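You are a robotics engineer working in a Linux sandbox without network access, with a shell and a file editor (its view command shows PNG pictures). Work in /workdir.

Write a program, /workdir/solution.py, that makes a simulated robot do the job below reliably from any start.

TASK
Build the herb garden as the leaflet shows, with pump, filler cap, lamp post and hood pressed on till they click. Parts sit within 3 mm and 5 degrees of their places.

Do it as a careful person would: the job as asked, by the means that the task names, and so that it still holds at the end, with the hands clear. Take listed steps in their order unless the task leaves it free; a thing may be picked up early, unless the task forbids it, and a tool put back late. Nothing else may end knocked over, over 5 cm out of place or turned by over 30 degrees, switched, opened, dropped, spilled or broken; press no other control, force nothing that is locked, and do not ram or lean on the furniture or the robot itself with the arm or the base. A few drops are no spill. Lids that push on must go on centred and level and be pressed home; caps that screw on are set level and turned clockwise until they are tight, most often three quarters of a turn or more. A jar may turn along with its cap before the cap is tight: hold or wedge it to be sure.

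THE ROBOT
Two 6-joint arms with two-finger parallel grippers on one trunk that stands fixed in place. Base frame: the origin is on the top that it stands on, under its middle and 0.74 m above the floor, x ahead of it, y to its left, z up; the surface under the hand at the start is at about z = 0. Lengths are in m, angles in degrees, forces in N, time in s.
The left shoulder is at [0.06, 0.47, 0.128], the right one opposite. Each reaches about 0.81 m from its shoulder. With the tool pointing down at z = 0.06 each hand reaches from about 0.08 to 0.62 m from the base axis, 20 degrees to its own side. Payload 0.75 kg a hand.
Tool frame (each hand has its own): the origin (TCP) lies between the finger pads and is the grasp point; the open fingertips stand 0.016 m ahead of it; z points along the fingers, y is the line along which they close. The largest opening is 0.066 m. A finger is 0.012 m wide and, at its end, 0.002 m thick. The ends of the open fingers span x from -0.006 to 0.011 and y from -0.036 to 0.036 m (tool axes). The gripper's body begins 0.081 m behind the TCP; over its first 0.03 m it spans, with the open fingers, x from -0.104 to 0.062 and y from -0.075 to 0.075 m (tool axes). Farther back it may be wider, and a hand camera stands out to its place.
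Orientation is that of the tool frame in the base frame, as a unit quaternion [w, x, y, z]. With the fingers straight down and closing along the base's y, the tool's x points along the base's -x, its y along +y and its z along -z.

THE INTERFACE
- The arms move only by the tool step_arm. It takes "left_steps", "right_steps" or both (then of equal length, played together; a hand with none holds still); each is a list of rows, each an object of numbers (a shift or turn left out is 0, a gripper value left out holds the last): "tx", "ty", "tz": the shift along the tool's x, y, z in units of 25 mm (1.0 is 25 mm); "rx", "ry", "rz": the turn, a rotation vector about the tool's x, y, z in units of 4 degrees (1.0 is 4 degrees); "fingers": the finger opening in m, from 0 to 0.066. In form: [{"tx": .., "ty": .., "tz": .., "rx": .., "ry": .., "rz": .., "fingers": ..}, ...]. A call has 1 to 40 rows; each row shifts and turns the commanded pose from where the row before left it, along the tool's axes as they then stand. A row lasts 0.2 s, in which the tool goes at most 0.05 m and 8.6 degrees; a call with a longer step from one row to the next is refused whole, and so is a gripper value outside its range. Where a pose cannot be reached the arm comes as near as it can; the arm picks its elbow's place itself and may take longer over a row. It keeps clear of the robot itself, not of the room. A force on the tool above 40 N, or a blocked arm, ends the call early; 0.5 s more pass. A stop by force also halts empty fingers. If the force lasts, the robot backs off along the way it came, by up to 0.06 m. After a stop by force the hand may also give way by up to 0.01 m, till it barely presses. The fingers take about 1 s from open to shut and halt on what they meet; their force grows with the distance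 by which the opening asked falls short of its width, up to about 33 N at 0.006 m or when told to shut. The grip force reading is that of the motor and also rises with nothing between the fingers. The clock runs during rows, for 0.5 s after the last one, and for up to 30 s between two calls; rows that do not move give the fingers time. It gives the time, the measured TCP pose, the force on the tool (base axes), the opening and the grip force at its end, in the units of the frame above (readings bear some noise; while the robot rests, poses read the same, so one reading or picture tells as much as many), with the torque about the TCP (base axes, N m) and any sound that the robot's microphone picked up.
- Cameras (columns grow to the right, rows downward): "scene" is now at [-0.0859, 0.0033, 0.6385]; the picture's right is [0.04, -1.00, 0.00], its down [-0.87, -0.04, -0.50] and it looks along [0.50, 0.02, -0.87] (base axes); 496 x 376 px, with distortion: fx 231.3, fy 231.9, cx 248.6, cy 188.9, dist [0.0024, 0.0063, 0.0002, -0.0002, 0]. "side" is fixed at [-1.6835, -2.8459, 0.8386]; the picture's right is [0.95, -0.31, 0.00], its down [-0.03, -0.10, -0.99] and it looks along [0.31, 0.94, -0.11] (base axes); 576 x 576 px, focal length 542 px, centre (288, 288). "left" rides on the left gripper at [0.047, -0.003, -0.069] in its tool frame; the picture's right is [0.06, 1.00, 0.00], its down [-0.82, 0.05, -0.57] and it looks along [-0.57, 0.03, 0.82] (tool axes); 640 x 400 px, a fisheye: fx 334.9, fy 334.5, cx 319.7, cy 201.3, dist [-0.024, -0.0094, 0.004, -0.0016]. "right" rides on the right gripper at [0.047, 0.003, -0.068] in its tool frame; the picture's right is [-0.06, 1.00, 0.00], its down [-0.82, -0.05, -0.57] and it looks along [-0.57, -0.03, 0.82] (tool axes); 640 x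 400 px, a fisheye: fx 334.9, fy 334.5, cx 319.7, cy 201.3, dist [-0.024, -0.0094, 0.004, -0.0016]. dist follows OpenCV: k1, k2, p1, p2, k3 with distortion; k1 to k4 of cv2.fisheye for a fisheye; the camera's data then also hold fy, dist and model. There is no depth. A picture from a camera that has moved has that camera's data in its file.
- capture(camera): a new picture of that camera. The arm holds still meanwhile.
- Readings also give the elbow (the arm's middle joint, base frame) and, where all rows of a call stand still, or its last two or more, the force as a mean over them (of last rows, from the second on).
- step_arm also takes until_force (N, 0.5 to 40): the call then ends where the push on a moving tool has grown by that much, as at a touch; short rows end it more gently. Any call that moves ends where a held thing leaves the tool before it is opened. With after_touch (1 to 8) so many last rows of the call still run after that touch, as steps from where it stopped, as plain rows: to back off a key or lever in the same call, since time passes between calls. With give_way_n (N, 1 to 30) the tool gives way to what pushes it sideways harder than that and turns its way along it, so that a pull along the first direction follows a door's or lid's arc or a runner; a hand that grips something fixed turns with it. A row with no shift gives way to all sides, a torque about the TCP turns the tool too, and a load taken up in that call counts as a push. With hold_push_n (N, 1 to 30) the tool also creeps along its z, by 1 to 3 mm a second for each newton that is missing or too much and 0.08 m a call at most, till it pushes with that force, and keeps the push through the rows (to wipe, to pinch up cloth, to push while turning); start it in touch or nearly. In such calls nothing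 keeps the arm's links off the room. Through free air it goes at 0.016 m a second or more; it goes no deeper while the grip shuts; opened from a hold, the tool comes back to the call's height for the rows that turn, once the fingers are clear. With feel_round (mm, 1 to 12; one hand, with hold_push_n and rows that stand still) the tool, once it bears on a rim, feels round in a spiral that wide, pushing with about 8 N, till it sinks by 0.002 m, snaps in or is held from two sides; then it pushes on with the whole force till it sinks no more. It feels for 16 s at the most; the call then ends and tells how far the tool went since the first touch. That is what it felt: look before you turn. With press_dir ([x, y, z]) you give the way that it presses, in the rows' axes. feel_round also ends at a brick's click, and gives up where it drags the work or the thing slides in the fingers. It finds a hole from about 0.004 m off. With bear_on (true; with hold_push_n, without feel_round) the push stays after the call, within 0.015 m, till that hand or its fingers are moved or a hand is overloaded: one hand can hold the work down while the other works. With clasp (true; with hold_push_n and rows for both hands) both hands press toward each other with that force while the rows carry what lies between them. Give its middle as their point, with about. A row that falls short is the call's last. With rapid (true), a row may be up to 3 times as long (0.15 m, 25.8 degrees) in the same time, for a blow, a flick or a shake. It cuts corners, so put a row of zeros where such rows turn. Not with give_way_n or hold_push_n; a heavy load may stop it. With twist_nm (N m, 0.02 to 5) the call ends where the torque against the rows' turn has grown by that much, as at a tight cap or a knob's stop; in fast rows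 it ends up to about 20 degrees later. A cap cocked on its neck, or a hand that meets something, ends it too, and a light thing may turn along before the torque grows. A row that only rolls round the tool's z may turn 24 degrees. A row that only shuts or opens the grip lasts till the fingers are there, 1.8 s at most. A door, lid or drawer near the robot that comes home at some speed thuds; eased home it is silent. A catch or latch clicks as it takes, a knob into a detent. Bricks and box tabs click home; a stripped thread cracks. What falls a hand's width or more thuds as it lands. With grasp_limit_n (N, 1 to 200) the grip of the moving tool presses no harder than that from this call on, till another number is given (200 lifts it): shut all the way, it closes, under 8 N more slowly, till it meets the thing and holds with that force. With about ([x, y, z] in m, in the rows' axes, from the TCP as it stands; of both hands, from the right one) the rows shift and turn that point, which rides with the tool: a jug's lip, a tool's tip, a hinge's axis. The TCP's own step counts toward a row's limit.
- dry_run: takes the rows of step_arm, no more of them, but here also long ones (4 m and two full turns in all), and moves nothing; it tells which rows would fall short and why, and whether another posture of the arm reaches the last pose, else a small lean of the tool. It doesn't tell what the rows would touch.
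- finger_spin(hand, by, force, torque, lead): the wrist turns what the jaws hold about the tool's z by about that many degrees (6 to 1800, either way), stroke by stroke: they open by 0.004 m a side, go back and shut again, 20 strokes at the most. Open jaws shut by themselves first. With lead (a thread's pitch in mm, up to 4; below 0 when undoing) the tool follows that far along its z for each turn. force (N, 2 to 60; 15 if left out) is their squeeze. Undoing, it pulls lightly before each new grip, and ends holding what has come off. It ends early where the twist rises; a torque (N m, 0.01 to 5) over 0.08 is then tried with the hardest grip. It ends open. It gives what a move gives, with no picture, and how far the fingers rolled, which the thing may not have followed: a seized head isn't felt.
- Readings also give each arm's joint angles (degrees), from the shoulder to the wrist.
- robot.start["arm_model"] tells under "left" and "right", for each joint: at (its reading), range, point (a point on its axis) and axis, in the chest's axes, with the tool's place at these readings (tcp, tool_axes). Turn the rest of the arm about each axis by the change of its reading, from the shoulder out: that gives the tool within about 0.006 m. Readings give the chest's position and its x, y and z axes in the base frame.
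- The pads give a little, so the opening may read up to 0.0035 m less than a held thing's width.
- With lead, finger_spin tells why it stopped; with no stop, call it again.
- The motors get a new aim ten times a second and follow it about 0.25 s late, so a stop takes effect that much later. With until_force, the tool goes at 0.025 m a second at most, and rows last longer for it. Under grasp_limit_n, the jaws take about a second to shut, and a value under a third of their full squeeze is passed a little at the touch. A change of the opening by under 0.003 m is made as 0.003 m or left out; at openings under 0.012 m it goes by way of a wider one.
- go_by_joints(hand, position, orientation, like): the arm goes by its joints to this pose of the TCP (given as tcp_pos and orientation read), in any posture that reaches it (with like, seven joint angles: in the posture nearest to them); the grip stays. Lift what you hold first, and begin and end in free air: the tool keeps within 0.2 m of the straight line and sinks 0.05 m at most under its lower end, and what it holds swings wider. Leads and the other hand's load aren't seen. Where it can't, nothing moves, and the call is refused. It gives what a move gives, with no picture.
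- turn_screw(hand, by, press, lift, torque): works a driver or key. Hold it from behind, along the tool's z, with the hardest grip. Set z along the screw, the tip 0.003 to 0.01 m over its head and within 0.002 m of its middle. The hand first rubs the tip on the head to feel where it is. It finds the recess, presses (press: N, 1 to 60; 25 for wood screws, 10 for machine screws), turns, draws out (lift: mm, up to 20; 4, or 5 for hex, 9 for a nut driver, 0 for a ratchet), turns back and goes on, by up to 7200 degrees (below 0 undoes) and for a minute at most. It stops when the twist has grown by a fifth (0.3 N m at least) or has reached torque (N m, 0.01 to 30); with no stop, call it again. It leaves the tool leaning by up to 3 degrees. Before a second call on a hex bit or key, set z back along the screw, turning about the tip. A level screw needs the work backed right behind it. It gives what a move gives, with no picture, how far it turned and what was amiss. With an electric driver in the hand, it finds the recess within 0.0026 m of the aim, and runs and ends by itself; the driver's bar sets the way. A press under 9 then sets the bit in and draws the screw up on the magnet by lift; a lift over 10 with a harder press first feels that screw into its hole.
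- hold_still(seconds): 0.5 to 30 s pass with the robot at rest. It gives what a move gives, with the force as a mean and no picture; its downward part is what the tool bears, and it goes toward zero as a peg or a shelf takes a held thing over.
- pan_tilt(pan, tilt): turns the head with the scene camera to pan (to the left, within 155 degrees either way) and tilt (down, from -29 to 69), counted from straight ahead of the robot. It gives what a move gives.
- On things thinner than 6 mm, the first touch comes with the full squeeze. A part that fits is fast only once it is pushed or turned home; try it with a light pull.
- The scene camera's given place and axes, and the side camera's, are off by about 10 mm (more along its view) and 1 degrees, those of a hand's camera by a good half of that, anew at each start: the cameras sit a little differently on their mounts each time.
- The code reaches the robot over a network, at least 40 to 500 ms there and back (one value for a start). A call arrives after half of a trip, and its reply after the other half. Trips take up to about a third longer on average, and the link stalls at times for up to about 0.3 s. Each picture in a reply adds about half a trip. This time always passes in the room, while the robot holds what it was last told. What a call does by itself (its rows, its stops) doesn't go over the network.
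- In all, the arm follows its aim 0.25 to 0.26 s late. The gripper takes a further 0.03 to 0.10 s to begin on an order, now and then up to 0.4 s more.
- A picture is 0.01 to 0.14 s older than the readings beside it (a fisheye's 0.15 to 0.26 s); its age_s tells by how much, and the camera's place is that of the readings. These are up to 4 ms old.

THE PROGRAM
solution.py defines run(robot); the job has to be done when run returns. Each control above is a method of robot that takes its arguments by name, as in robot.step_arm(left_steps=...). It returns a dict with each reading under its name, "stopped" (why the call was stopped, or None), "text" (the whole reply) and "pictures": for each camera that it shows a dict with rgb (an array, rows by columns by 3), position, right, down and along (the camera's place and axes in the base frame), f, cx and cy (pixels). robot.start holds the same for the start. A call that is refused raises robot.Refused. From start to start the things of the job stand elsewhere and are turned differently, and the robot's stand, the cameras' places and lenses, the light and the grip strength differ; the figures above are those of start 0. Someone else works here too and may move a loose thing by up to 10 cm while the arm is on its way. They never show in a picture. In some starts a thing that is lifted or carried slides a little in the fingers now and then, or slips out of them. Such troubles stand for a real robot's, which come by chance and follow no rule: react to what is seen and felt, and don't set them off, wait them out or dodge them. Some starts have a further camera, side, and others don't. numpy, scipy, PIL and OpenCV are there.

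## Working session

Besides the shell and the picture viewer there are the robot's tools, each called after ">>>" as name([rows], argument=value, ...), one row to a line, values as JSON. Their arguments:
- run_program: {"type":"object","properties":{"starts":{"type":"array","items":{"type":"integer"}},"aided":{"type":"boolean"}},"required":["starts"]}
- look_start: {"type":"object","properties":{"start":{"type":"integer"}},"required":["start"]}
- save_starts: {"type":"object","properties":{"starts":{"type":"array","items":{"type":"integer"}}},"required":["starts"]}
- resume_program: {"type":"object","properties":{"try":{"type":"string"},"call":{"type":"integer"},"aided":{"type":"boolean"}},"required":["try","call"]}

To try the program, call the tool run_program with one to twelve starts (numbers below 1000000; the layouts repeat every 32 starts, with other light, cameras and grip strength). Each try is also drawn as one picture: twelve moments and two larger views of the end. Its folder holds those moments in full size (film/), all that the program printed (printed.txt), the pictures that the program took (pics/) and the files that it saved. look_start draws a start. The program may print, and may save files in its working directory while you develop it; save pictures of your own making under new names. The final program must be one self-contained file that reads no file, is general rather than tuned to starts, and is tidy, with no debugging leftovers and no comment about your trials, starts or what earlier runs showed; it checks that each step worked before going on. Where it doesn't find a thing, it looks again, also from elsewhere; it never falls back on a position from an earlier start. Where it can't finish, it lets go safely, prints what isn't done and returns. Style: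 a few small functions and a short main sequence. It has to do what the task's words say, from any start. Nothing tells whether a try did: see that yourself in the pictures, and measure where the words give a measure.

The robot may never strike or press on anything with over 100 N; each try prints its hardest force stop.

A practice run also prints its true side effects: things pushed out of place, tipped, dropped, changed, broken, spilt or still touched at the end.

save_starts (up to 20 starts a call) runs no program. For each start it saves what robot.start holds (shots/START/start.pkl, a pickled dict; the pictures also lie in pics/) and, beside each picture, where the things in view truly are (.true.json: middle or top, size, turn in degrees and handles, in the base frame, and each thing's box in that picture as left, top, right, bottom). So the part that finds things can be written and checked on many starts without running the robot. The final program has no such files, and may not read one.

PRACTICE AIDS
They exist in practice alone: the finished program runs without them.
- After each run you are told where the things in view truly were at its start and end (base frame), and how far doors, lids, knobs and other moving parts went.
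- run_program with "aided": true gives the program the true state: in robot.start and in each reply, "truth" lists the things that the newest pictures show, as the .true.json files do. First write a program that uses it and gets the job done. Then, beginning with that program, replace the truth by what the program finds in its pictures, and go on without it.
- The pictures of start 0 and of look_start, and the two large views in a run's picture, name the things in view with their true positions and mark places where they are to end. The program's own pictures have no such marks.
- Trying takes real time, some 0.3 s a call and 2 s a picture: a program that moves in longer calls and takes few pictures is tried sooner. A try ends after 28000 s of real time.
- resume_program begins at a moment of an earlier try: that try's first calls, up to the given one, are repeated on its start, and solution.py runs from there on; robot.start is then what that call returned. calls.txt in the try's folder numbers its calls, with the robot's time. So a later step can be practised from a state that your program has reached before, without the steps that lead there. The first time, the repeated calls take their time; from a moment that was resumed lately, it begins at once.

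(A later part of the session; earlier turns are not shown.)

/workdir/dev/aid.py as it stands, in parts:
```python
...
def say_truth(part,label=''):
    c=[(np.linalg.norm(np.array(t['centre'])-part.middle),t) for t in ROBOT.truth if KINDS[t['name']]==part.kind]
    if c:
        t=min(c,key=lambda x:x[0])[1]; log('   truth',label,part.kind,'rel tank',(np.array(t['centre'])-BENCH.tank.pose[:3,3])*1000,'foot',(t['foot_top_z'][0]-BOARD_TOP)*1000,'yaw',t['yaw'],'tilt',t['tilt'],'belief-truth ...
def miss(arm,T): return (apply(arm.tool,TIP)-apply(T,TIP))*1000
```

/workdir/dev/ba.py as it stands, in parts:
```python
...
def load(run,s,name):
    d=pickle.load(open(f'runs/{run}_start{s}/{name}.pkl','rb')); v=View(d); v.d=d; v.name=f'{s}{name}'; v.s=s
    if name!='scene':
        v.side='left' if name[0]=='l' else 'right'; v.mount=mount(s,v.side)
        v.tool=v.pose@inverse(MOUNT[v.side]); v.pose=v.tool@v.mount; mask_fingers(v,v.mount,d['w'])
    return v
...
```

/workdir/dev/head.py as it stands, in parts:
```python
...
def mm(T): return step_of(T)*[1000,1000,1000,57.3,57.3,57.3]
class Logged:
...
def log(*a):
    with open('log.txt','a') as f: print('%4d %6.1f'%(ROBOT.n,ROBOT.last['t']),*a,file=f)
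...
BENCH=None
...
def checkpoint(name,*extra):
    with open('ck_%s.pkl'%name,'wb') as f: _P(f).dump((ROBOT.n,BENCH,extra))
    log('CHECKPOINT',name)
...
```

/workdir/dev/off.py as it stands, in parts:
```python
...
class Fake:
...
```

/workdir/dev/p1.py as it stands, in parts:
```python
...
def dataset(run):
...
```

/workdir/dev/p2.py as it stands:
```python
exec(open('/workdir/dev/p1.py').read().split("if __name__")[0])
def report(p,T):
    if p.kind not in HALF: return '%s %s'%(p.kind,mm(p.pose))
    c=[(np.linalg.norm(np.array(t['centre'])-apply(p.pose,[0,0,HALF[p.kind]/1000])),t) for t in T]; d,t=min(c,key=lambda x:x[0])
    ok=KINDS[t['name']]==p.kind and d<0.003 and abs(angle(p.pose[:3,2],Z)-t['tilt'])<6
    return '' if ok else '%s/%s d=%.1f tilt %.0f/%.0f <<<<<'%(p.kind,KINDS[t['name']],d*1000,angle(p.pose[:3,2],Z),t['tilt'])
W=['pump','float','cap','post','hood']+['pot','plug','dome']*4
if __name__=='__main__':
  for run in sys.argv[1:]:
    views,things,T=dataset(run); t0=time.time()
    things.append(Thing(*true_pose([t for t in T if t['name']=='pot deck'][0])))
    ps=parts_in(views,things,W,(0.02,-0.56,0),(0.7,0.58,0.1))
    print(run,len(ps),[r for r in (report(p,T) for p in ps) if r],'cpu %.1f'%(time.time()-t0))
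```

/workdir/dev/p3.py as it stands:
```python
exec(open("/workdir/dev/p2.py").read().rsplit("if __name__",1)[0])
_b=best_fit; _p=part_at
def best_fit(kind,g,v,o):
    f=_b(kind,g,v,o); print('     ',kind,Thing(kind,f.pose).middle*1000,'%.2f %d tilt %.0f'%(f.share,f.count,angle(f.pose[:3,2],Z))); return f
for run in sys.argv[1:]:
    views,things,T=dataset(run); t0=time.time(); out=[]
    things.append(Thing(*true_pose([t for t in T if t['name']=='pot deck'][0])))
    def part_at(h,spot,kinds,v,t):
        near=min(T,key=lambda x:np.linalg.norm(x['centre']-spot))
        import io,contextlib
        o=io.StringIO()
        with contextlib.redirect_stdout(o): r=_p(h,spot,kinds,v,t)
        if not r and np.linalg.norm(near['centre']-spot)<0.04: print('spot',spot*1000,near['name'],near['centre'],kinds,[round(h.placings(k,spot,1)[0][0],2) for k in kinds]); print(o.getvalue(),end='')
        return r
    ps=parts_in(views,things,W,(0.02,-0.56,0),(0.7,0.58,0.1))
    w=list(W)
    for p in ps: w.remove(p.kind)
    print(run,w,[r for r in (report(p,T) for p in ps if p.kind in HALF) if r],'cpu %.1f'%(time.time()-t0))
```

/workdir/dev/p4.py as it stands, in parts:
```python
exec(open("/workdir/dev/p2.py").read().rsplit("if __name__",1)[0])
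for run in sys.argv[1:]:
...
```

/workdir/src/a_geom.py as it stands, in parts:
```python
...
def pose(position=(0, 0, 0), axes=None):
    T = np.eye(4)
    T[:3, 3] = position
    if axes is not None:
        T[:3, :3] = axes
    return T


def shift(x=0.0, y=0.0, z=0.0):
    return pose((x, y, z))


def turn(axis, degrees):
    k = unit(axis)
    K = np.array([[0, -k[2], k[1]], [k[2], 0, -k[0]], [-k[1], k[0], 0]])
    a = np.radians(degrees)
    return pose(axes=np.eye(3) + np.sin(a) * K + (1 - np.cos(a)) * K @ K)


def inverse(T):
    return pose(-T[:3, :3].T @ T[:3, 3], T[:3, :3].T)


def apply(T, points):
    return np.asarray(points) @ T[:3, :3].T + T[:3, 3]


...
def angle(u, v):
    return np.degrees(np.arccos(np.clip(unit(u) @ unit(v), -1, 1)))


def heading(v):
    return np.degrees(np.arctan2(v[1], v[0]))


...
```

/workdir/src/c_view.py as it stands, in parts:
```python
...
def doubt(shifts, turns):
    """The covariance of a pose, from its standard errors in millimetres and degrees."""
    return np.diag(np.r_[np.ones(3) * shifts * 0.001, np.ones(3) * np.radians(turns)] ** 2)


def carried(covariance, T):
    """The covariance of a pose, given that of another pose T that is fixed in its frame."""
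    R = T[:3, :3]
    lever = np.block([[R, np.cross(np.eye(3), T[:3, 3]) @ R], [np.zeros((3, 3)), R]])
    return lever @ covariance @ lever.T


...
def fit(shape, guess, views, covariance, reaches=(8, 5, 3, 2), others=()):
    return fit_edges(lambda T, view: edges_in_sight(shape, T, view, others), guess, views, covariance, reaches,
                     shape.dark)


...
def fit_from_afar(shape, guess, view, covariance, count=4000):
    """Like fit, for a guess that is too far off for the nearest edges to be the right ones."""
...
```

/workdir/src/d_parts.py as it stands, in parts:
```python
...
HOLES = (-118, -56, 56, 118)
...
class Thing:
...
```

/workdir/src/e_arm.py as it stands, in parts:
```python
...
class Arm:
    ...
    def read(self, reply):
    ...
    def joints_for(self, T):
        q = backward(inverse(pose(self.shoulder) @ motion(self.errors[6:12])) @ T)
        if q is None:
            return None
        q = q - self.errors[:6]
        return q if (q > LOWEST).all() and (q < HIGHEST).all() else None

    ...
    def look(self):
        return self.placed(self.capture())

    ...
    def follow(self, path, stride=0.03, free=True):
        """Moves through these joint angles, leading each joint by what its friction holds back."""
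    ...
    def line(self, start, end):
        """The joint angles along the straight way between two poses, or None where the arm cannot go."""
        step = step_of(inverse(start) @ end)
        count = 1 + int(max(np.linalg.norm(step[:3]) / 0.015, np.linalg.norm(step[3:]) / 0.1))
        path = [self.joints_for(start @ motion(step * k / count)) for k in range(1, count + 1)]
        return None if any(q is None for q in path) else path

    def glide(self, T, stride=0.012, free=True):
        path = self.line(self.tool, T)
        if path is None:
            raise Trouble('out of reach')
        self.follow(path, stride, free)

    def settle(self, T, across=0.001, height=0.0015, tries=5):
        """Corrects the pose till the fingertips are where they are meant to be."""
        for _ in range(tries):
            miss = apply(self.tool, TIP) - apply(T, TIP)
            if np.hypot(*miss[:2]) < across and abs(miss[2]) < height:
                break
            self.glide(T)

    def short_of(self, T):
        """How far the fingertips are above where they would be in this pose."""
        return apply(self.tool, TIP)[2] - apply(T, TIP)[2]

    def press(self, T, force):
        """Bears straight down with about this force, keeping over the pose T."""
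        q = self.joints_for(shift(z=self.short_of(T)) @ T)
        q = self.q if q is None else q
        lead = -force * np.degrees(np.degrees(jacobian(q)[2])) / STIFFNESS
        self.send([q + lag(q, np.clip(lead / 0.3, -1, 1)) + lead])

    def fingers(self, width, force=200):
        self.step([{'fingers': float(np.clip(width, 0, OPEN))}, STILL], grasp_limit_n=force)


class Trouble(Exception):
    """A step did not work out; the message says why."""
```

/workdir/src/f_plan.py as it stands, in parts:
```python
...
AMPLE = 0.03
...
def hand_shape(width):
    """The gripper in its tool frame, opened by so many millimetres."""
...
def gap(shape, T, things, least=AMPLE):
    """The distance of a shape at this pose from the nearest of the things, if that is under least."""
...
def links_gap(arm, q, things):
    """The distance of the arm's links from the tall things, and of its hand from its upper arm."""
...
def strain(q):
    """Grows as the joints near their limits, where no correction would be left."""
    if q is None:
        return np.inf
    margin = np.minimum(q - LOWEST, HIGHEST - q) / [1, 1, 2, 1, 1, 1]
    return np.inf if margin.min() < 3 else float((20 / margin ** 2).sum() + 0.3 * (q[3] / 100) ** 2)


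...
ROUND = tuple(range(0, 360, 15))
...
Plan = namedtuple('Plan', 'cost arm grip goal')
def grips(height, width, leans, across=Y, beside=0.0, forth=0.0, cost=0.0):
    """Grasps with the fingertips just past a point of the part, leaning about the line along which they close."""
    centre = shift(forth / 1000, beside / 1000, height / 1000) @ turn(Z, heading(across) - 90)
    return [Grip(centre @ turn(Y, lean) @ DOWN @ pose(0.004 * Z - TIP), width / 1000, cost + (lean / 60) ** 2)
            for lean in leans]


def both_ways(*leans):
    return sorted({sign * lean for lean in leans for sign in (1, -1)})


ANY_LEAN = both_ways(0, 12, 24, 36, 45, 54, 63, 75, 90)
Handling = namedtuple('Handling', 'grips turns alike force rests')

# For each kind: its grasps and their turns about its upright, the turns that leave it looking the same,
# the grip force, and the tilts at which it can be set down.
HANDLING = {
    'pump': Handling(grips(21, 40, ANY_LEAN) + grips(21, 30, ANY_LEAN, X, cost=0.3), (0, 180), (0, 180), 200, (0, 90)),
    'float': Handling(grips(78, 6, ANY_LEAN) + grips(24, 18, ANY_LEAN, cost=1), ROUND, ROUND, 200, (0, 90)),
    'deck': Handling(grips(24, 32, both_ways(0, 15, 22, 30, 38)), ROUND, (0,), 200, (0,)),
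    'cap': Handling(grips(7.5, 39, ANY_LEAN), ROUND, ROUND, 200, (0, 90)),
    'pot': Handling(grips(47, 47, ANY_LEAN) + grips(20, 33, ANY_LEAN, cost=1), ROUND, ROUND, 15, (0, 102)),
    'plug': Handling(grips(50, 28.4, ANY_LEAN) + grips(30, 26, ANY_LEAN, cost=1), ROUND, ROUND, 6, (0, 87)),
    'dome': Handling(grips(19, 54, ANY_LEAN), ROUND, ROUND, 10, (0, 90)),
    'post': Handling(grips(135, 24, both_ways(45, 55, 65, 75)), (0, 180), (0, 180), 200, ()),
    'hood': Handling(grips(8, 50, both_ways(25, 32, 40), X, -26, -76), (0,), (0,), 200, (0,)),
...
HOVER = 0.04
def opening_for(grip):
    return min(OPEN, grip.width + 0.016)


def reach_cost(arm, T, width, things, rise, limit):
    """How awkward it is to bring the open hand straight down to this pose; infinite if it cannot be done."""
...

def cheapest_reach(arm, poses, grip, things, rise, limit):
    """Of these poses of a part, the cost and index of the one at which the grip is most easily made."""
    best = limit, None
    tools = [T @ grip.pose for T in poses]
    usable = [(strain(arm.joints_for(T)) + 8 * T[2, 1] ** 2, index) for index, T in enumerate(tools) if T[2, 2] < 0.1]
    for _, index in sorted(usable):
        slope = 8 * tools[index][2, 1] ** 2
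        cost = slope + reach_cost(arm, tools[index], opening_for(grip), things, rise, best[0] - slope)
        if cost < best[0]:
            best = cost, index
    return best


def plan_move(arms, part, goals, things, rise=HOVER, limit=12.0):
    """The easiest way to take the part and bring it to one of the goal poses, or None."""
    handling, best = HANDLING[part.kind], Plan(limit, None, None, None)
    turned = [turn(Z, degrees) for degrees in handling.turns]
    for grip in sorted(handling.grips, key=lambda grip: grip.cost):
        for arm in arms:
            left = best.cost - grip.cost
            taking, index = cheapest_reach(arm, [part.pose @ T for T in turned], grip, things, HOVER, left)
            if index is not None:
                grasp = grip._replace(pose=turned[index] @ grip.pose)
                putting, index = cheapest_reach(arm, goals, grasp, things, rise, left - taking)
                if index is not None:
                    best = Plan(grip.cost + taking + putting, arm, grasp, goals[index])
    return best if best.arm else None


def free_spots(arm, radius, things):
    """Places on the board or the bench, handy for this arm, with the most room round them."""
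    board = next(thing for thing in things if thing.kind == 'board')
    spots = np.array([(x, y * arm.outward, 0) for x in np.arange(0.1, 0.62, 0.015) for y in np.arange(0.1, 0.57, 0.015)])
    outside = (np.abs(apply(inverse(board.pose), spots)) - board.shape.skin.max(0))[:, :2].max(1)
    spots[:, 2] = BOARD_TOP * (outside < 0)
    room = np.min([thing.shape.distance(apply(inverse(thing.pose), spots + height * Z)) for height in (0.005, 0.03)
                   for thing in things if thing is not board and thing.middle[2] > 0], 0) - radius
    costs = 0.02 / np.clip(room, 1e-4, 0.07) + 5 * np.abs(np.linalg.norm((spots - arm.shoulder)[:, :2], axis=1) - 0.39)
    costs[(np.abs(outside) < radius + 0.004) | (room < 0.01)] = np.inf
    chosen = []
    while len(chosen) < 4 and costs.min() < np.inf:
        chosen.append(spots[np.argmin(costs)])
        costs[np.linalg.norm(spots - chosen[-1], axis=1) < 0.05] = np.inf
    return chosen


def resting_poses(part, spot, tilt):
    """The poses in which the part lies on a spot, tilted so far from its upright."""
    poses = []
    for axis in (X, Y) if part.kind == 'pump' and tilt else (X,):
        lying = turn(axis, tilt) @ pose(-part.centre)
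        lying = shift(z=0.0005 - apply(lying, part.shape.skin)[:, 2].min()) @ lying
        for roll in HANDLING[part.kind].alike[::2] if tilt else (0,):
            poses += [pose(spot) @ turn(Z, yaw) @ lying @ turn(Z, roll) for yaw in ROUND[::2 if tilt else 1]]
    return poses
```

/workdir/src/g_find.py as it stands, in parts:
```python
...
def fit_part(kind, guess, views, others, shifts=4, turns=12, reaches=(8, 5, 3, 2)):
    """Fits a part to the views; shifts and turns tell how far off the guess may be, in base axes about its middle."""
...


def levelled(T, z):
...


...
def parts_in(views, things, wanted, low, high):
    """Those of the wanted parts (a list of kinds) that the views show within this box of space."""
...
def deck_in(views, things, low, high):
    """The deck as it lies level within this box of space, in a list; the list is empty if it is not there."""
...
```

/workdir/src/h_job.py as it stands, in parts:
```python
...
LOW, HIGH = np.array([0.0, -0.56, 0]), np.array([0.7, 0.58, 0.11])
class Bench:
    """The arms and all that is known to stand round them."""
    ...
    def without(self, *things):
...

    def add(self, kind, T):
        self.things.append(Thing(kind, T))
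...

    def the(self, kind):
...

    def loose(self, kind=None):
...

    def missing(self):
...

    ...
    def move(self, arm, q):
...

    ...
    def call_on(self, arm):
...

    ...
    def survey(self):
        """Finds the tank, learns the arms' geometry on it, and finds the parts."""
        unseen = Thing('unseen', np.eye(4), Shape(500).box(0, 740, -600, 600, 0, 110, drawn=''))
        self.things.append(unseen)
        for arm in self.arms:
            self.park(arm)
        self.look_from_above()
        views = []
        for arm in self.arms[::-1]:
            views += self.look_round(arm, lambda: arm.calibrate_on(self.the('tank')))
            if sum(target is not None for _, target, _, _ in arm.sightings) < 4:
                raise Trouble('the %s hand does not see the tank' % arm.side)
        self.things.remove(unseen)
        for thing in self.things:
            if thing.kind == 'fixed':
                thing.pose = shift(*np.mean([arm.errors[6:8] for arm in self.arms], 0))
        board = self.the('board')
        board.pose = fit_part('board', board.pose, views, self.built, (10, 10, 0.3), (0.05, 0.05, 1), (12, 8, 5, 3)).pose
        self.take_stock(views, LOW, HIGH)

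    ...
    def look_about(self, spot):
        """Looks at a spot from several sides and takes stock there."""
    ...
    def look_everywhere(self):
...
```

```bash
cd /workdir; python - <<'EOF'
s=open('src/h_job.py').read()
s=s.replace("""        board.pose = fit_part('board', board.pose, views, self.built, (10, 10, 0.3), (0.05, 0.05, 1), (12, 8, 5, 3)).pose
""","""        found = fit_part('board', board.pose, views, self.built, (10, 10, 1), (0.05, 0.05, 1), (12, 8, 5, 3))
        board.pose = levelled(found.pose, 0)
""")
open('src/h_job.py','w').write(s)
EOF
cat > src/i_work.py <<'EOF'


# ---------------------------------------------------------------- handling

# A seat: the part's place on its base (mm), how far it goes in (mm), the force that makes it click,
# and the heights (mm) from which it may be let go where the fingers cannot follow it all the way.
Seat = namedtuple('Seat', 'kind base place depth force drops')
SEATS = ([Seat('pump', 'tank', (16, 0, 6), 4, 30, (0,)), Seat('float', 'tank', (-43, 0, 6), 23, 0, (0,)),
          Seat('deck', 'tank', (0, 0, 67), 28, 0, (0,)), Seat('cap', 'deck', (0, 0, 22), 12, 30, (0,))]
         + [Seat('pot', 'deck', (0, y, -28.5), 41, 0, (1, 4, 8)) for y in HOLES]
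         + [Seat('plug', 'deck', (0, y, -26), 49, 0, (5, 10, 16)) for y in HOLES]
         + [Seat('dome', 'deck', (0, y, 12), 20, 0, (0,)) for y in HOLES[::-1]]
         + [Seat('post', 'tank', (76, 0, 50), 25, 30, (0,)), Seat('hood', 'post', (0, 0, 240), 10, 30, (0,))])


def seat_poses(bench, seat):
    place = bench.the(seat.base).pose @ pose(np.array(seat.place) / 1000)
    return [place @ turn(Z, degrees) for degrees in HANDLING[seat.kind].alike]


def off_seat(bench, seat, part):
    """How far a part is from its seat: sideways and upward in metres, and turned in degrees."""
    poses = seat_poses(bench, seat)
    offset = part.middle - apply(poses[0], part.centre)
    twist = 0 if len(poses) > 2 else min(angle(T[:3, 0], part.pose[:3, 0]) for T in poses)
    return np.hypot(*offset[:2]), offset[2], max(twist, angle(poses[0][:3, 2], part.pose[:3, 2]))


def part_in(bench, seat):
    """The part that sits in this seat, or None."""
    for part in bench.loose(seat.kind):
        aside, up, turned = off_seat(bench, seat, part)
        if aside < 0.003 and abs(up) < 0.003 and turned < 5:
            return part
    return None


def see_part(bench, arm, part):
    """Looks at a part from close by and corrects its pose; tells whether it is where it was thought to be."""
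    view, others = arm.look(), bench.without(part)
    found = fit_part(part.kind, part.pose, [view], others, (3, 3, 1.5), (2, 2, 4), (12, 8, 5, 3, 2))
    note('see', part.kind, found.share, found.count, (Thing(part.kind, found.pose).middle - part.middle) * 1000)
    if found.share > 0.42 and found.count > 25:
        part.pose = found.pose
    return part.pose is found.pose


def see_load(arm, view):
    """Corrects how the part sits in the fingers."""
    part = arm.load
    covariance = carried(doubt([2.5, 0.7, 2.5], [2, 6, 2]), inverse(arm.held))
    found = fit(part.shape, part.pose, [view], covariance, (12, 8, 5, 3, 2))
    if found.share < 0.55:
        wide = carried(doubt([5, 0.7, 5], [3, 15, 3]), inverse(arm.held))
        found = max(found, fit_from_afar(part.shape, part.pose, view, wide, 2000), key=merit)
    note('load', part.kind, found.share, found.count, mm(inverse(arm.tool) @ found.pose @ inverse(arm.held)))
    if found.share > 0.4:
        part.pose, arm.held = found.pose, inverse(arm.tool) @ found.pose
    return found.share > 0.4


def see_base(bench, base, view):
    """Corrects the pose of all that is built so far from the part that the next one goes on."""
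    found = fit_part(base.kind, base.pose, [view], bench.without(base), (2, 2, 0.5), (0.1, 0.1, 0.5), (12, 8, 5, 3, 2))
    note('base', base.kind, found.share, found.count, mm(inverse(base.pose) @ found.pose))
    if found.share > 0.5 and found.count > 40:
        change = found.pose @ inverse(base.pose)
        for thing in bench.built:
            thing.pose = change @ thing.pose


def lower(arm, T, stride=0.015):
    """Goes straight down to a pose in short legs; tells whether nothing was in the way."""
    heights = np.linspace(arm.short_of(T), 0, 2 + int(abs(arm.short_of(T)) / stride))[1:]
    for height in heights:
        arm.glide(shift(z=height) @ T, free=False)
        note('lower', height * 1000, miss(arm, T), arm.force, arm.stopped)
        if arm.stopped or arm.short_of(T) - height > 0.0055:
            return False
    return True


def rise(arm, height):
    """Goes straight up, as far as it can."""
    for part in (1, 0.7, 0.4):
        path = arm.line(arm.tool, shift(z=part * height) @ arm.tool)
        if path:
            return arm.follow(path, 0.012)
    return None


def take(bench, plan, part):
    arm, grip = plan.arm, plan.grip
    bench.call_on(arm)
    arm.fingers(opening_for(grip))
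    bench.move(arm, arm.joints_for(shift(z=HOVER) @ part.pose @ grip.pose))
    before = part.middle
    if not see_part(bench, arm, part):
        bench.look_about(part.middle)
        raise Trouble('the %s was not where it had been' % part.kind)
    T = part.pose @ grip.pose
    near = shift(z=0.022) @ T
    arm.glide(near)
    arm.settle(near, height=0.004)
    if not lower(arm, T, 0.012):
        rise(arm, HOVER)
        bench.look_about(before)
        raise Trouble('the fingers met something at the %s' % part.kind)
    arm.settle(T, tries=3)
    arm.fingers(0, HANDLING[part.kind].force)
    note('gripped', arm.width * 1000, grip.width * 1000, miss(arm, T))
    if not -0.005 < arm.width - grip.width < 0.003:
        arm.fingers(opening_for(grip))
        rise(arm, HOVER)
        bench.look_about(before)
        raise Trouble('the %s was not gripped well' % part.kind)
    arm.load, arm.held = part, inverse(arm.tool) @ part.pose
    arm.held[1, 3] -= (arm.held @ grip.pose)[1, 3]
    rise(arm, HOVER)
    if arm.stopped or arm.width < grip.width - 0.005:
        raise Trouble('the %s slipped' % part.kind)


def aim_for(bench, arm, goals, grip, height):
    """The tool's pose that brings the part, as it now sits in the fingers, to the handiest of the goals."""
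    as_held = grip._replace(pose=inverse(arm.held))
    nearest = sorted(goals, key=lambda T: -np.trace(T[:3, :3].T @ arm.load.pose[:3, :3]))
    for some in (nearest[:1], nearest):
        index = cheapest_reach(arm, some, as_held, bench.without(arm.load), height, 30)[1]
        if index is not None:
            return some[index] @ as_held.pose
    return nearest[0] @ as_held.pose


def let_go(arm, grip):
    arm.fingers(opening_for(grip))
    arm.load = None
    rise(arm, HOVER)


def press_home(arm, T, force):
    """Presses harder and harder till there is a click; tells whether there was."""
    clicks = arm.clicks
    for push in np.linspace(force / 5, force, 5):
        arm.press(T, push)
        note('press', push, miss(arm, T), arm.force, arm.stopped, arm.clicks - clicks)
        if arm.clicks > clicks or arm.stopped:
            break
    arm.press(T, 0)
    return arm.clicks > clicks


def put_in(bench, plan, seat, drop):
    """Brings the held part over its seat, lines it up by sight and lowers it in."""
    arm, part, depth, base = plan.arm, plan.arm.load, seat.depth / 1000, bench.the(seat.base)
    bench.move(arm, arm.joints_for(shift(z=depth + 0.02 - drop) @ plan.goal @ inverse(arm.held)))
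    clicks = arm.clicks
    for _ in range(3):
        for height in (0.02, 0.005):
            view = arm.look()
            see_load(arm, view)
            see_base(bench, base, view)
            T = aim_for(bench, arm, [shift(z=drop) @ goal for goal in seat_poses(bench, seat)], plan.grip, depth - drop + 0.005)
            arm.glide(shift(z=depth - drop + 0.005) @ T)
            arm.settle(shift(z=depth - drop + 0.005) @ T, 0.0007, 0.002, 2 if height > 0.01 else 5)
            note('above', miss(arm, T))
        if lower(arm, shift(z=max(0, depth - drop - 0.008)) @ T, 0.007) and lower(arm, T) or seat.force and arm.short_of(T) < depth - 0.002:
            break
        rise(arm, depth + 0.02 - arm.short_of(T))
    else:
        raise Trouble('the %s does not go in' % part.kind)
    if seat.force and arm.clicks == clicks:
        press_home(arm, T, seat.force)
    part.clicked = arm.clicks > clicks
    let_go(arm, plan.grip)
    part.pose = shift(z=-drop) @ T @ arm.held
    if not see_part(bench, arm, part):
        bench.look_about(part.middle)


def set_down(bench, plan):
    """Sets the held part down at the plan's goal."""
    arm, part = plan.arm, plan.arm.load
    bench.move(arm, arm.joints_for(shift(z=0.025) @ plan.goal @ inverse(arm.held)))
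    see_load(arm, arm.look())
    T = plan.goal @ inverse(arm.held)
    lower(arm, T, 0.012)
    arm.settle(shift(z=-0.001) @ T, 0.003, 0.002, 2)
    let_go(arm, plan.grip)
    if not see_part(bench, arm, part):
        bench.look_about(part.middle)


def plan_rest(bench, part):
    """A plan to set the part down in the open, nearer to upright if it is not."""
    tilt, others = angle(part.pose[:3, 2], Z), bench.without(part)
    for rest in HANDLING[part.kind].rests:
        for arm in sorted(bench.arms, key=lambda arm: np.linalg.norm(arm.shoulder - part.middle)):
            for spot in free_spots(arm, part.radius, others) if rest == 0 or tilt > rest + 15 else ():
                plan = plan_move([arm], part, resting_poses(part, spot, rest), others)
                if plan:
                    return plan
    return None


def work_on(bench, seat):
    """Does the next thing that brings a part nearer to this seat."""
    goals = seat_poses(bench, seat)
    parts = sorted(bench.loose(seat.kind), key=lambda part: np.linalg.norm(part.middle - goals[0][:3, 3]) - part.pose[2, 2])
    if not parts:
        return bench.look_everywhere()
    for part in parts:
        for drop in np.array(seat.drops) / 1000:
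            plan = plan_move(bench.arms, part, [shift(z=drop) @ T for T in goals], bench.without(part),
                             seat.depth / 1000 + 0.02 - drop)
            if plan:
                note('=====', seat, 'drop', drop, 'from', part.middle * 1000, plan.arm.side, plan.cost, mm(plan.grip.pose))
                take(bench, plan, part)
                return put_in(bench, plan, seat, drop)
    neighbours = [other for part in parts for other in bench.loose() if 0 < np.linalg.norm(other.middle - part.middle) < 0.09]
    for part in parts + neighbours:
        plan = plan_rest(bench, part)
        if plan:
            note('===== rest', part.kind, 'from', part.middle * 1000, plan.arm.side, plan.cost, mm(plan.grip.pose), mm(plan.goal))
            take(bench, plan, part)
            return set_down(bench, plan)
    raise Trouble('the %s cannot be reached' % seat.kind)
EOF
cat >> dev/head.py <<'EOF'
def note(*a): log(*[round(float(x),2) if isinstance(x,(float,np.floating)) else (x[:60] if isinstance(x,str) else x) for x in a])
EOF
cat > dev/x4.py <<'EOF'
import resource
def stage(b,seats):
    for i,seat in seats:
        for attempt in range(4):
            try: work_on(b,seat)
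            except Trouble as e:
                log('TROUBLE',e)
                if any(a.load for a in b.arms): return
            part=part_in(b,seat)
            for p in b.loose(seat.kind):
                o=off_seat(b,seat,p)
                if o[0]<0.03: note('off seat',o[0]*1000,o[1]*1000,o[2]); say_truth(p)
            if part: b.built.append(part); break
        else: return
        checkpoint('s%d'%i)
def run(robot):
    global ROBOT,BENCH
    ROBOT=Logged(robot); BENCH=b=Bench(ROBOT)
    try:
        b.survey(); log('missing',b.missing(),'cpu',time.process_time(),resource.getrusage(0).ru_maxrss); b.tank=b.the('tank')
        checkpoint('cal')
        stage(b,list(enumerate(SEATS))[:16])
    except Exception:
        log(traceback.format_exc())
    log('cpu',time.process_time())
EOF
cat > dev/p5.py <<'EOF'
# offline plan test on finder output
exec(open("/workdir/dev/p2.py").read().rsplit("if __name__",1)[0])
def note(*a): print(*a)
def take(b,plan,part): plan.arm.load=part
def put_in(b,plan,seat,drop): plan.arm.load.pose=shift(z=-drop)@plan.goal; plan.arm.load=None
def set_down(b,plan): plan.arm.load.pose=plan.goal; plan.arm.load=None
for run in sys.argv[1:]:
    c='tmp/things_%s.pkl'%run
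    if not glob.glob(c):
        views,things,T=dataset(run); things+=deck_in(views,things,LOW,HIGH); things+=parts_in(views,things,W,LOW,HIGH); pickle.dump([(t.kind,t.pose) for t in things if t.kind!='fixed'],open(c,'wb'))
    b=Bench(Fake(int(run.split('start')[1])))
    for k,T in pickle.load(open(c,'rb')): b.add(k,T)
    b.built=[b.the('tank')]
    def note(*a): print('  ',*[x for x in a if not isinstance(x,Seat)][1:],end=' ')
    for seat in SEATS:
        for k in range(4):
            t0=time.time(); print(seat.kind,end='')
            try: work_on(b,seat)
            except Trouble as e: print(e); break
            print('%.1fs'%(time.time()-t0))
            p=part_in(b,seat)
            if p: b.built.append(p); break
EOF
python dev/p5.py 009_start4 > tmp/o1 2>&1 & python dev/p5.py 009_start28 2>&1 | cut -c1-200; wait; cut -c1-200 tmp/o1
```

```text
pump   plug from [324.43 367.15  44.68] left 0.5323246244564718 [  0.91  -3.38  62.6  109.59 142.81   0.  ] [115.   100.     0.5    0.     0.    75.01] 0.6s
pumpthe pump cannot be reached
float   drop 0.0 from [410.44 299.08  59.84] left 0.8975168816325859 [  0.8    0.    91.05   0.   168.01   0.  ] 0.7s
deck   drop 0.0 from [439.85  -0.77  32.48] right 0.8885119759693982 [  0.1    0.06  37.08 -42.82 159.79   5.64] 0.4s
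capthe cap cannot be reached
pot   drop 0.001 from [315.99 211.81  41.88] left 3.981912096850171 [ -0.96   1.67  59.93  79.19 137.16 -16.83] 2.5s
pot   drop 0.001 from [397.31 208.38  41.88] left 2.7454580078043915 [   0.      0.8    60.05 -120.96  120.96   12.71] 1.6s
pot   drop 0.001 from [207.6  285.84  41.17] left 2.2927227459760475 [  2.47  -2.47  59.6   68.89 166.31   0.  ] 2.0s
potthe pot cannot be reached
plug   drop 0.005 from [115.  100.   29.5] right 3.1602182221849686 [ -2.47  -2.47  62.6  166.31  68.89   0.  ] 3.6s
plug   drop 0.005 from [334.65 316.02  44.08] left 4.303678674099208 [ -0.57  -0.57  63.05 161.32  66.82 -16.95] 1.6s
plug   drop 0.005 from [452.6  269.75  44.77] left 2.698918750845404 [  3.03  -1.75  62.6   46.59 173.88   0.  ] 2.1s
plug   drop 0.005 from [452.9  462.62  12.91] left 3.6088412322855405 [  0.   -13.08  49.88 -80.19 -80.19 -61.53] 0.8s
dome   drop 0.0 from [ 299.12 -209.03   36.07] right 1.27498664665162 [   0.96   -1.67   31.93 -143.15   82.65   30.43] 1.3s
dome   drop 0.0 from [ 469.44 -211.37   36.2 ] right 1.2350571092985358 [  0.57   0.57  32.05 -64.59 155.94   6.79] 1.0s
dome   drop 0.0 from [ 282.69 -367.9    35.87] right 1.1985031622100495 [  1.75  -3.03  31.6   90.01 155.9    0.  ] 1.3s
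dome   drop 0.0 from [ 169.11 -307.69   29.44] right 1.6024388470138256 [  -3.02   -5.23   30.6  -150.09  -86.65  -15.77] 1.2s
post   drop 0.0 from [ 345.87 -276.36   29.22] right 1.9478602791787054 [ -6.43   0.   146.38   0.   135.01   0.  ] 0.1s
hood   drop 0.0 from [ 480.27 -382.98   30.07] right 2.061715612048492 [ -76.    -34.5    17.94 -113.45 -113.45  -25.15] 0.0s
pump   float from [410.6  299.41  60.21] left 0.4722081237353031 [  3.03  -1.75  90.6   46.59 173.88   0.  ] [445.  505.    0.5   0.    0.  -45. ] 1.1s
pump   cap from [460.47 325.74  23.15] left 3.2961744541676885 [ -0.91  -3.38  20.1  142.81 109.59   0.  ] [430.   355.    16.5    0.     0.    90.01] 1.9s
pump   plug from [392.89 244.39  45.07] left 0.5093495522220142 [   3.38    0.91   62.6    23.5  -178.47   -0.  ] [115.  100.    0.5   0.    0.  -15. ] 1.5s
pump   pump from [444.28 248.75  31.47] left 2.716158166145482 [  12.25    0.     25.57   -0.   -126.01   -0.  ] [430.  250.   16.5   0.    0.   45. ] 0.4s
float   drop 0.0 from [445.  505.   44.5] left 0.8953040921653097 [   5.84   -1.56   89.6   -21.94 -166.66   -2.31] 0.6s
deck   drop 0.0 from [440.1   -1.15  32.38] right 0.8888600133514957 [  0.1    0.06  37.08 -42.82 159.79   5.64] 0.4s
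cap   drop 0.0 from [430.  355.   23.5] left 2.1628297519378537 [ -0.91  -3.38  20.1  142.81 109.59   0.  ] 0.8s
pot   drop 0.001 from [196.79 199.22  41.42] left 3.970776661209188 [  0.5    1.86  59.93 129.45  99.33 -27.52] 2.8s
pot   drop 0.001 from [320.87 219.25  41.85] left 2.7551621407360183 [ -0.4   -0.7   60.05 150.09  86.65 -15.77] 2.3s
pot   drop 0.001 from [235.71 299.11  41.68] left 2.0825188505890155 [  3.38  -0.91  59.6   23.5  178.47   0.  ] 2.0s
pot   drop 0.001 from [320.67 299.69  40.84] left 2.0083442514885363 [ -0.91  -3.38  59.6  142.81 109.59   0.  ] 2.0s
plug   drop 0.005 from [115.  100.   29.5] right 3.165126617884022 [  2.47  -2.47  62.6   68.89 166.31   0.  ] 3.9s
plug   drop 0.005 from [219.29 409.38  45.72] left 4.408986161324265 [   5.84   -1.56   61.6   -21.94 -166.66   -2.31] 1.4s
plug   drop 0.005 from [378.5  418.59  45.37] left 2.7126617081187163 [   3.38    0.91   62.6    23.5  -178.47   -0.  ] 1.8s
plug   drop 0.005 from [495.98 415.74  45.27] left 2.6786413789307275 [   2.47    2.47   62.6    68.89 -166.31   -0.  ] 2.4s
dome   drop 0.0 from [ 222.72 -211.15   35.7 ] right 1.7083631846888514 [ -0.5   -1.86  31.93 -97.21 126.69  20.66] 1.5s
dome   drop 0.0 from [ 305.09 -211.13   36.02] right 1.2561266841401184 [  -0.57    0.57   32.05 -161.32   66.82   16.95] 1.4s
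dome   drop 0.0 from [ 387.19 -211.47   36.04] right 1.1270015889124938 [  2.47  -2.47  31.6   68.89 166.31   0.  ] 1.1s
dome   drop 0.0 from [ 469.2  -211.33   36.45] right 1.103988005154182 [   2.47    2.47   31.6    68.89 -166.31   -0.  ] 1.0s
post   drop 0.0 from [ 345.7  -276.27   29.48] right 2.2184636606967487 [ -6.43   0.   146.38   0.   135.01   0.  ] 0.0s
hood   drop 0.0 from [ 345.7  -368.86   29.47] right 1.9668669515765682 [ -76.    -34.5    17.94 -113.45 -113.45  -25.15] 0.0s
```

```bash
cd /workdir; python - <<'EOF'
s=open('src/f_plan.py').read()
a=s.index('def cheapest_reach'); b=s.index('def free_spots')
s=s[:a]+'''def cheapest_reach(arm, poses, grip, things, rise, limit):
    """Of these poses of a part, the cost and index of the one at which the grip is most easily made."""
    best, tools = (limit, None), np.array(poses) @ grip.pose
    slopes = 8 * tools[:, 2, 1] ** 2
    usable = np.flatnonzero((tools[:, 2, 2] < 0.1) & (slopes < min(limit, 4)))
    for _, index in sorted((strain(arm.joints_for(tools[k])) + slopes[k], k) for k in usable)[:16]:
        cost = slopes[index] + reach_cost(arm, tools[index], opening_for(grip), things, rise, best[0] - slopes[index])
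        if cost < best[0]:
            best = cost, index
    return best


def ways_to_take(arms, part, things):
    """The grasps that can be made on the part as it lies, easiest first."""
    handling, ways = HANDLING[part.kind], []
    turned = np.array([turn(Z, degrees) for degrees in handling.turns])
    for arm in arms:
        for grip in handling.grips:
            cost, index = cheapest_reach(arm, part.pose @ turned, grip, things, HOVER, 8)
            if index is not None:
                ways.append(Plan(grip.cost + cost, arm, grip._replace(pose=turned[index] @ grip.pose), None))
    return sorted(ways, key=lambda way: way.cost)


def plan_move(ways, goals, things, rise=HOVER):
    """Of these ways to take a part, the easiest that brings it to one of the goal poses, or None."""
    best = Plan(12, None, None, None)
    for way in ways:
        cost, index = cheapest_reach(way.arm, goals, way.grip, things, rise, best.cost - way.cost)
        if index is not None:
            best = way._replace(cost=way.cost + cost, goal=goals[index])
    return best if best.arm else None


'''+s[b:]
a=s.index('def resting_poses')
s=s[:a]+'''def resting_poses(part, spot, tilt, yaws):
    """The poses in which the part lies on a spot with its top tilted so far towards these bearings."""
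    rolls = [0] if tilt % 180 == 0 else range(0, 360, 90) if part.kind == 'pump' else ROUND
    poses = []
    for roll in rolls:
        lying = turn(Y, tilt) @ turn(Z, roll) @ pose(-part.centre)
        lying = shift(z=0.0005 - apply(lying, part.shape.skin)[:, 2].min()) @ lying
        poses += [pose(spot) @ turn(Z, yaw) @ lying for yaw in yaws]
    return poses


def plan_rest(ways, part, things):
    """A plan to set the part down in the open, in the pose from which it is most easily set upright."""
    lying = HANDLING[part.kind].lying
    rests = [(0, ROUND)] + [(lying, both_ways(*yaws)) for yaws in ((0, 20, 40), (60, 80), (100, 120, 150, 180)) if lying]
    for tilt, yaws in rests + [(180, ROUND)] * (part.pose[2, 2] < -0.7):
        for arm in dict.fromkeys(way.arm for way in ways):
            for spot in free_spots(arm, part.radius, things):
                goals = resting_poses(part, spot, tilt, np.add(yaws, heading(arm.shoulder - spot)))
                plan = plan_move([way for way in ways if way.arm is arm], goals, things)
                if plan:
                    return plan
    return None
'''
s=s.replace("'grips turns alike force rests'","'grips turns alike force lying'").replace("the tilts at which it can be set down","its tilt when it lies on its side")
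s=s.replace("200, (0, 90)),","200, 90),").replace("200, (0,)),","200, 0),").replace("15, (0, 102)","15, 78").replace("6, (0, 87)","6, 87").replace("10, (0, 90)","10, 90").replace("200, ()),","200, 0),")
s=s.replace("Handling(grips(7.5, 39, ANY_LEAN),","Handling(grips(9.5, 39, ANY_LEAN) + grips(4.5, 39, ANY_LEAN, cost=0.5),")
s=s.replace("spots = np.array([(x, y * arm.outward, 0) for x in np.arange(0.1, 0.62, 0.015) for y in np.arange(0.1, 0.57, 0.015)])","spots = np.array([(x, y * arm.outward, 0) for x in np.arange(0.12, 0.62, 0.015) for y in np.arange(0.2, 0.54, 0.015)])")
open('src/f_plan.py','w').write(s)
s=open('src/i_work.py').read()
a=s.index('def plan_rest'); b=s.index('def work_on')
s=s[:a]+s[b:]
a=s.index('    for part in parts:\n        for drop')
s=s[:a]+'''    for part in parts:
        ways = ways_to_take(bench.arms, part, bench.without(part))
        for drop in np.array(seat.drops) / 1000:
            plan = plan_move(ways, [shift(z=drop) @ T for T in goals], bench.without(part), seat.depth / 1000 + 0.02 - drop)
            if plan:
                note('=====', seat, 'drop', drop, 'from', part.middle * 1000, plan.arm.side, plan.cost, mm(plan.grip.pose))
                take(bench, plan, part)
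                return put_in(bench, plan, seat, drop)
    neighbours = [(gap(other.shape, other.pose, parts), other) for other in bench.loose() if other not in parts]
    for part in parts + [other for room, other in sorted(neighbours, key=lambda item: item[0]) if room < AMPLE]:
        plan = plan_rest(ways_to_take(bench.arms, part, bench.without(part)), part, bench.without(part))
        if plan:
            note('===== rest', 'rest', part.kind, 'from', part.middle * 1000, plan.arm.side, plan.cost, 'tilt', angle(plan.goal[:3,2],Z), plan.goal[:3,3]*1000, 'leans', angle((part.pose@plan.grip.pose)[:3,2],-Z), angle((plan.goal@plan.grip.pose)[:3,2],-Z))
            take(bench, plan, part)
            return set_down(bench, plan)
    raise Trouble('the %s cannot be reached' % seat.kind)
'''
s=s.replace("plan.arm.side, plan.cost, mm(plan.grip.pose))\n                take","plan.arm.side, plan.cost, 'leans', angle((part.pose@plan.grip.pose)[:3,2],-Z), angle((plan.goal@plan.grip.pose)[:3,2],-Z))\n                take")
open('src/i_work.py','w').write(s)
s=open('dev/p5.py').read()
s=s.replace("print('  ',*[x for x in a if not isinstance(x,Seat)][1:],end=' ')","print('  ',*[round(float(x),3 if x<0.1 else 0) if isinstance(x,(float,np.floating)) else x.round() if isinstance(x,np.ndarray) else x for x in a if not isinstance(x,Seat)][1:],end=' ')").replace("for seat in SEATS:","for seat in SEATS[:12]:")
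open('dev/p5.py','w').write(s)
EOF
(python dev/p5.py 009_start4 009_start21 > tmp/o1 2>&1 &  python dev/p5.py 009_start28 009_start8 >tmp/o2 2>&1; wait); cat tmp/o2 tmp/o1 | grep -v "^float\|^deck" | cut -c1-130
```

```text
pumpTraceback (most recent call last):
  File "/workdir/dev/p5.py", line 18, in <module>
    try: work_on(b,seat)
         ~~~~~~~^^^^^^^^
  File "/workdir/src/i_work.py", line 210, in work_on
    plan = plan_rest(ways_to_take(bench.arms, part, bench.without(part)), part, bench.without(part))
  File "/workdir/src/f_plan.py", line 242, in plan_rest
    for tilt, yaws in rests + [(180, ROUND)] * (part.pose[2, 2] < -0.7):
                              ~~~~~~~~~~~~~~~^~~~~~~~~~~~~~~~~~~~~~~~~~
TypeError: can't multiply sequence by non-int of type 'numpy.bool'
pumpTraceback (most recent call last):
  File "/workdir/dev/p5.py", line 18, in <module>
    try: work_on(b,seat)
         ~~~~~~~^^^^^^^^
  File "/workdir/src/i_work.py", line 210, in work_on
    plan = plan_rest(ways_to_take(bench.arms, part, bench.without(part)), part, bench.without(part))
  File "/workdir/src/f_plan.py", line 242, in plan_rest
    for tilt, yaws in rests + [(180, ROUND)] * (part.pose[2, 2] < -0.7):
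                              ~~~~~~~~~~~~~~~^~~~~~~~~~~~~~~~~~~~~~~~~~
TypeError: can't multiply sequence by non-int of type 'numpy.bool'
```

```bash
cd /workdir; sed -i 's/rests + \[(180, ROUND)\] \* (part.pose\[2, 2\] < -0.7):/rests + ([(180, ROUND)] if part.pose[2, 2] < -0.7 else []):/' src/f_plan.py
(python dev/p5.py 009_start4 009_start21 > tmp/o1 2>&1 &  python dev/p5.py 009_start28 009_start8 >tmp/o2 2>&1; wait); cat tmp/o2 tmp/o1 | grep -v "^float\|^deck\|^p.* leans 0.0 .*[0-3]\..s" | cut -c1-130
```

```text
pumpthe pump cannot be reached
capthe cap cannot be reached
pot   drop 0.001 from [316. 212.  42.] left 4.0 leans 23.0 24.0 3.3s
pot   drop 0.001 from [397. 208.  42.] left 3.0 leans 13.0 12.0 2.6s
pot   drop 0.001 from [208. 286.  41.] left 2.0 leans 1.0 0.0 2.7s
potthe pot cannot be reached
plug   drop 0.01 from [453. 270.  45.] left 2.0 leans 24.0 24.0 2.2s
plug   drop 0.005 from [335. 316.  44.] left 4.0 leans 12.0 12.0 2.3s
plug   drop 0.005 from [324. 367.  45.] left 3.0 leans 1.0 0.0 1.7s
plug   drop 0.005 from [453. 463.  13.] left 4.0 leans 10.0 75.0 0.5s
pump   rest pump from [482. 201.  32.] left 3.0 tilt 90.0 [483. 485.  15.] leans 1.0 0.0 0.1s
pump   rest pump from [465. 470.  16.] left 3.0 tilt 0.0 [465. 470.   1.] leans 45.0 45.0 0.2s
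cap   drop 0.0 from [493. 281.  23.] left 2.0 leans 2.0 0.0 1.1s
pot   drop 0.001 from [236. 219.  41.] left 4.0 leans 23.0 24.0 2.0s
pot   drop 0.001 from [375. 206.  42.] left 3.0 leans 11.0 12.0 1.8s
pot   drop 0.001 from [321. 299.  40.] left 2.0 leans 2.0 0.0 1.8s
pot   drop 0.001 from [312. 368.  41.] left 2.0 leans 1.0 0.0 1.6s
plug   drop 0.01 from [389. 336.  45.] left 2.0 leans 23.0 24.0 1.3s
plug   drop 0.01 from [150. 228.  12.] left 3.0 leans 51.0 36.0 1.2s
plug   drop 0.01 from [156. 350.  11.] left 3.0 leans 42.0 45.0 0.7s
plug   drop 0.01 from [359. 463.  13.] left 4.0 leans 13.0 75.0 0.6s
pump   rest plug from [393. 244.  45.] left 1.0 tilt 0.0 [450. 515.   1.] leans 13.0 12.0 1.9s
pump   rest pump from [444. 249.  31.] left 5.0 tilt 90.0 [380. 526.  15.] leans 37.0 36.0 0.3s
pump   rest pump from [360. 515.  15.] left 5.0 tilt 0.0 [555. 500.   1.] leans 45.0 45.0 0.3s
cap   drop 0.0 from [460. 326.  23.] left 2.0 leans 1.0 0.0 1.0s
pot   drop 0.001 from [197. 199.  41.] left 4.0 leans 23.0 24.0 2.5s
pot   drop 0.001 from [321. 219.  42.] left 3.0 leans 11.0 12.0 2.2s
pot   drop 0.001 from [236. 299.  42.] left 2.0 leans 1.0 0.0 1.7s
pot   drop 0.001 from [321. 300.  41.] left 2.0 leans 2.0 0.0 1.6s
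plug   drop 0.01 from [219. 409.  46.] left 2.0 leans 23.0 24.0 1.1s
plug   drop 0.005 from [379. 419.  45.] left 4.0 leans 11.0 12.0 1.4s
plug   drop 0.005 from [496. 416.  45.] left 3.0 leans 1.0 0.0 1.8s
pumpTraceback (most recent call last):
  File "/workdir/dev/p5.py", line 18, in <module>
    try: work_on(b,seat)
         ~~~~~~~^^^^^^^^
  File "/workdir/src/i_work.py", line 199, in work_on
    return bench.look_everywhere()
           ~~~~~~~~~~~~~~~~~~~~~^^
  File "/workdir/src/h_job.py", line 154, in look_everywhere
    self.take_stock([view for arm in self.arms for view in self.look_round(arm, arm.look)], LOW, HIGH)
                                                           ~~~~~~~~~~~~~~~^^^^^^^^^^^^^^^
  File "/workdir/src/h_job.py", line 89, in look_round
    self.call_on(arm)
    ~~~~~~~~~~~~^^^^^
  File "/workdir/src/h_job.py", line 62, in call_on
    self.park(other)
    ~~~~~~~~~^^^^^^^
  File "/workdir/src/h_job.py", line 57, in park
    self.move(arm, q)
    ~~~~~~~~~^^^^^^^^
  File "/workdir/src/h_job.py", line 50, in move
    arm.follow(route(arm, q, self.without(arm.load)))
    ~~~~~~~~~~^^^^^^^^^^^^^^^^^^^^^^^^^^^^^^^^^^^^^^^
  File "/workdir/src/e_arm.py", line 174, in follow
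    self.send(aims)
    ~~~~~~~~~^^^^^^
  File "/workdir/src/e_arm.py", line 162, in send
    self.step(list(some), **options)
    ~~~~~~~~~^^^^^^^^^^^^^^^^^^^^^^^
  File "/workdir/src/e_arm.py", line 152, in step
    self.read(self.robot.step_arm(**{self.side + '_steps': rows}, **options))
              ^^^^^^^^^^^^^^^^^^^
AttributeError: 'Fake' object has no attribute 'step_arm'
```

```bash
cd /workdir; cat > dev/p6.py <<'EOF'
exec(open("/workdir/dev/p2.py").read().rsplit("if __name__",1)[0])
def bench_of(run):
    b=Bench(Fake(int(run.split('start')[1])))
    for k,T in pickle.load(open('tmp/things_%s.pkl'%run,'rb')): b.add(k,T)
    b.built=[b.the('tank')]; return b
def why(b,part):
    H=HANDLING[part.kind]; oth=b.without(part); arm=b.arms[0]; print(part.kind,part.middle*1000,'axes z',part.pose[2,:3],'ways',len(ways_to_take(b.arms,part,oth)))
    for g in H.grips:
        out=[]
        for d in H.turns:
            T=part.pose@turn(Z,d)@g.pose
            if T[2,2]<-0.3 and abs(T[2,1])<0.7:
                q=arm.joints_for(T)
                if strain(q)<np.inf:
                    gs=[(gap(hand_shape(round(1000*opening_for(g))),T,[t]),t.kind) for t in oth]+[(links_gap(arm,q,oth),'links')]
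                    out.append((round(min(gs)[0]*1000,1),min(gs)[1],'lean %.0f slope %.2f'%(angle(T[:3,2],-Z),T[2,1])))
        if out: print('  ',round(g.width*1000),'%.0f'%angle(g.pose[:3,2],-Z),max(out))
if __name__=='__main__':
    b=bench_of('009_start28'); why(b,b.the('pump')); why(b,b.the('cap')); why(b,[p for p in b.loose('pot') if p.pose[2,2]<0][0])
    b=bench_of('009_start4'); why(b,b.the('pump'))
EOF
python dev/p6.py | sed 's/np.float64//g'; python dev/p3.py 009_start21
```

```text
pump [319.37 451.95  18.35] axes z [-0.79 -0.02 -0.61] ways 0
   40 90 ((-36.3), 'fixed', 'lean 38 slope -0.02')
   40 75 ((-63.0), 'links', 'lean 53 slope -0.02')
   40 63 ((-85.6), 'links', 'lean 65 slope -0.02')
   40 63 ((-82.6), 'links', 'lean 65 slope 0.02')
   40 75 ((-58.7), 'links', 'lean 53 slope 0.02')
   40 90 ((-18.9), 'links', 'lean 38 slope 0.02')
cap [549.41 339.32   5.  ] axes z [-0.02 -0.05 -1.  ] ways 0
pot [221.21 518.56  24.41] axes z [ 0.    0.01 -1.  ] ways 0
pump [444.28 248.75  31.47] axes z [ 1.   -0.01 -0.02] ways 0
   40 90 ((-5.2), 'float', 'lean 1 slope 0.01')
   40 75 ((-6.3), 'float', 'lean 16 slope 0.01')
   40 63 ((-2.4), 'plug', 'lean 28 slope 0.01')
   40 54 ((-6.3), 'tank', 'lean 37 slope 0.01')
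   40 45 ((-8.9), 'tank', 'lean 46 slope 0.01')
   40 36 ((-10.3), 'pot', 'lean 55 slope 0.01')
   40 24 ((-24.1), 'fixed', 'lean 67 slope 0.01')
   40 24 ((-19.2), 'tank', 'lean 67 slope -0.01')
   40 36 ((-4.9), 'pot', 'lean 55 slope -0.01')
   40 45 ((-3.3), 'pot', 'lean 46 slope -0.01')
   40 54 ((-2.1), 'plug', 'lean 37 slope -0.01')
   40 63 ((-3.9), 'float', 'lean 28 slope -0.01')
   40 75 ((-6.3), 'float', 'lean 16 slope -0.01')
   40 90 ((-5.2), 'float', 'lean 1 slope -0.01')
009_start21 [] [] cpu 12.4
```

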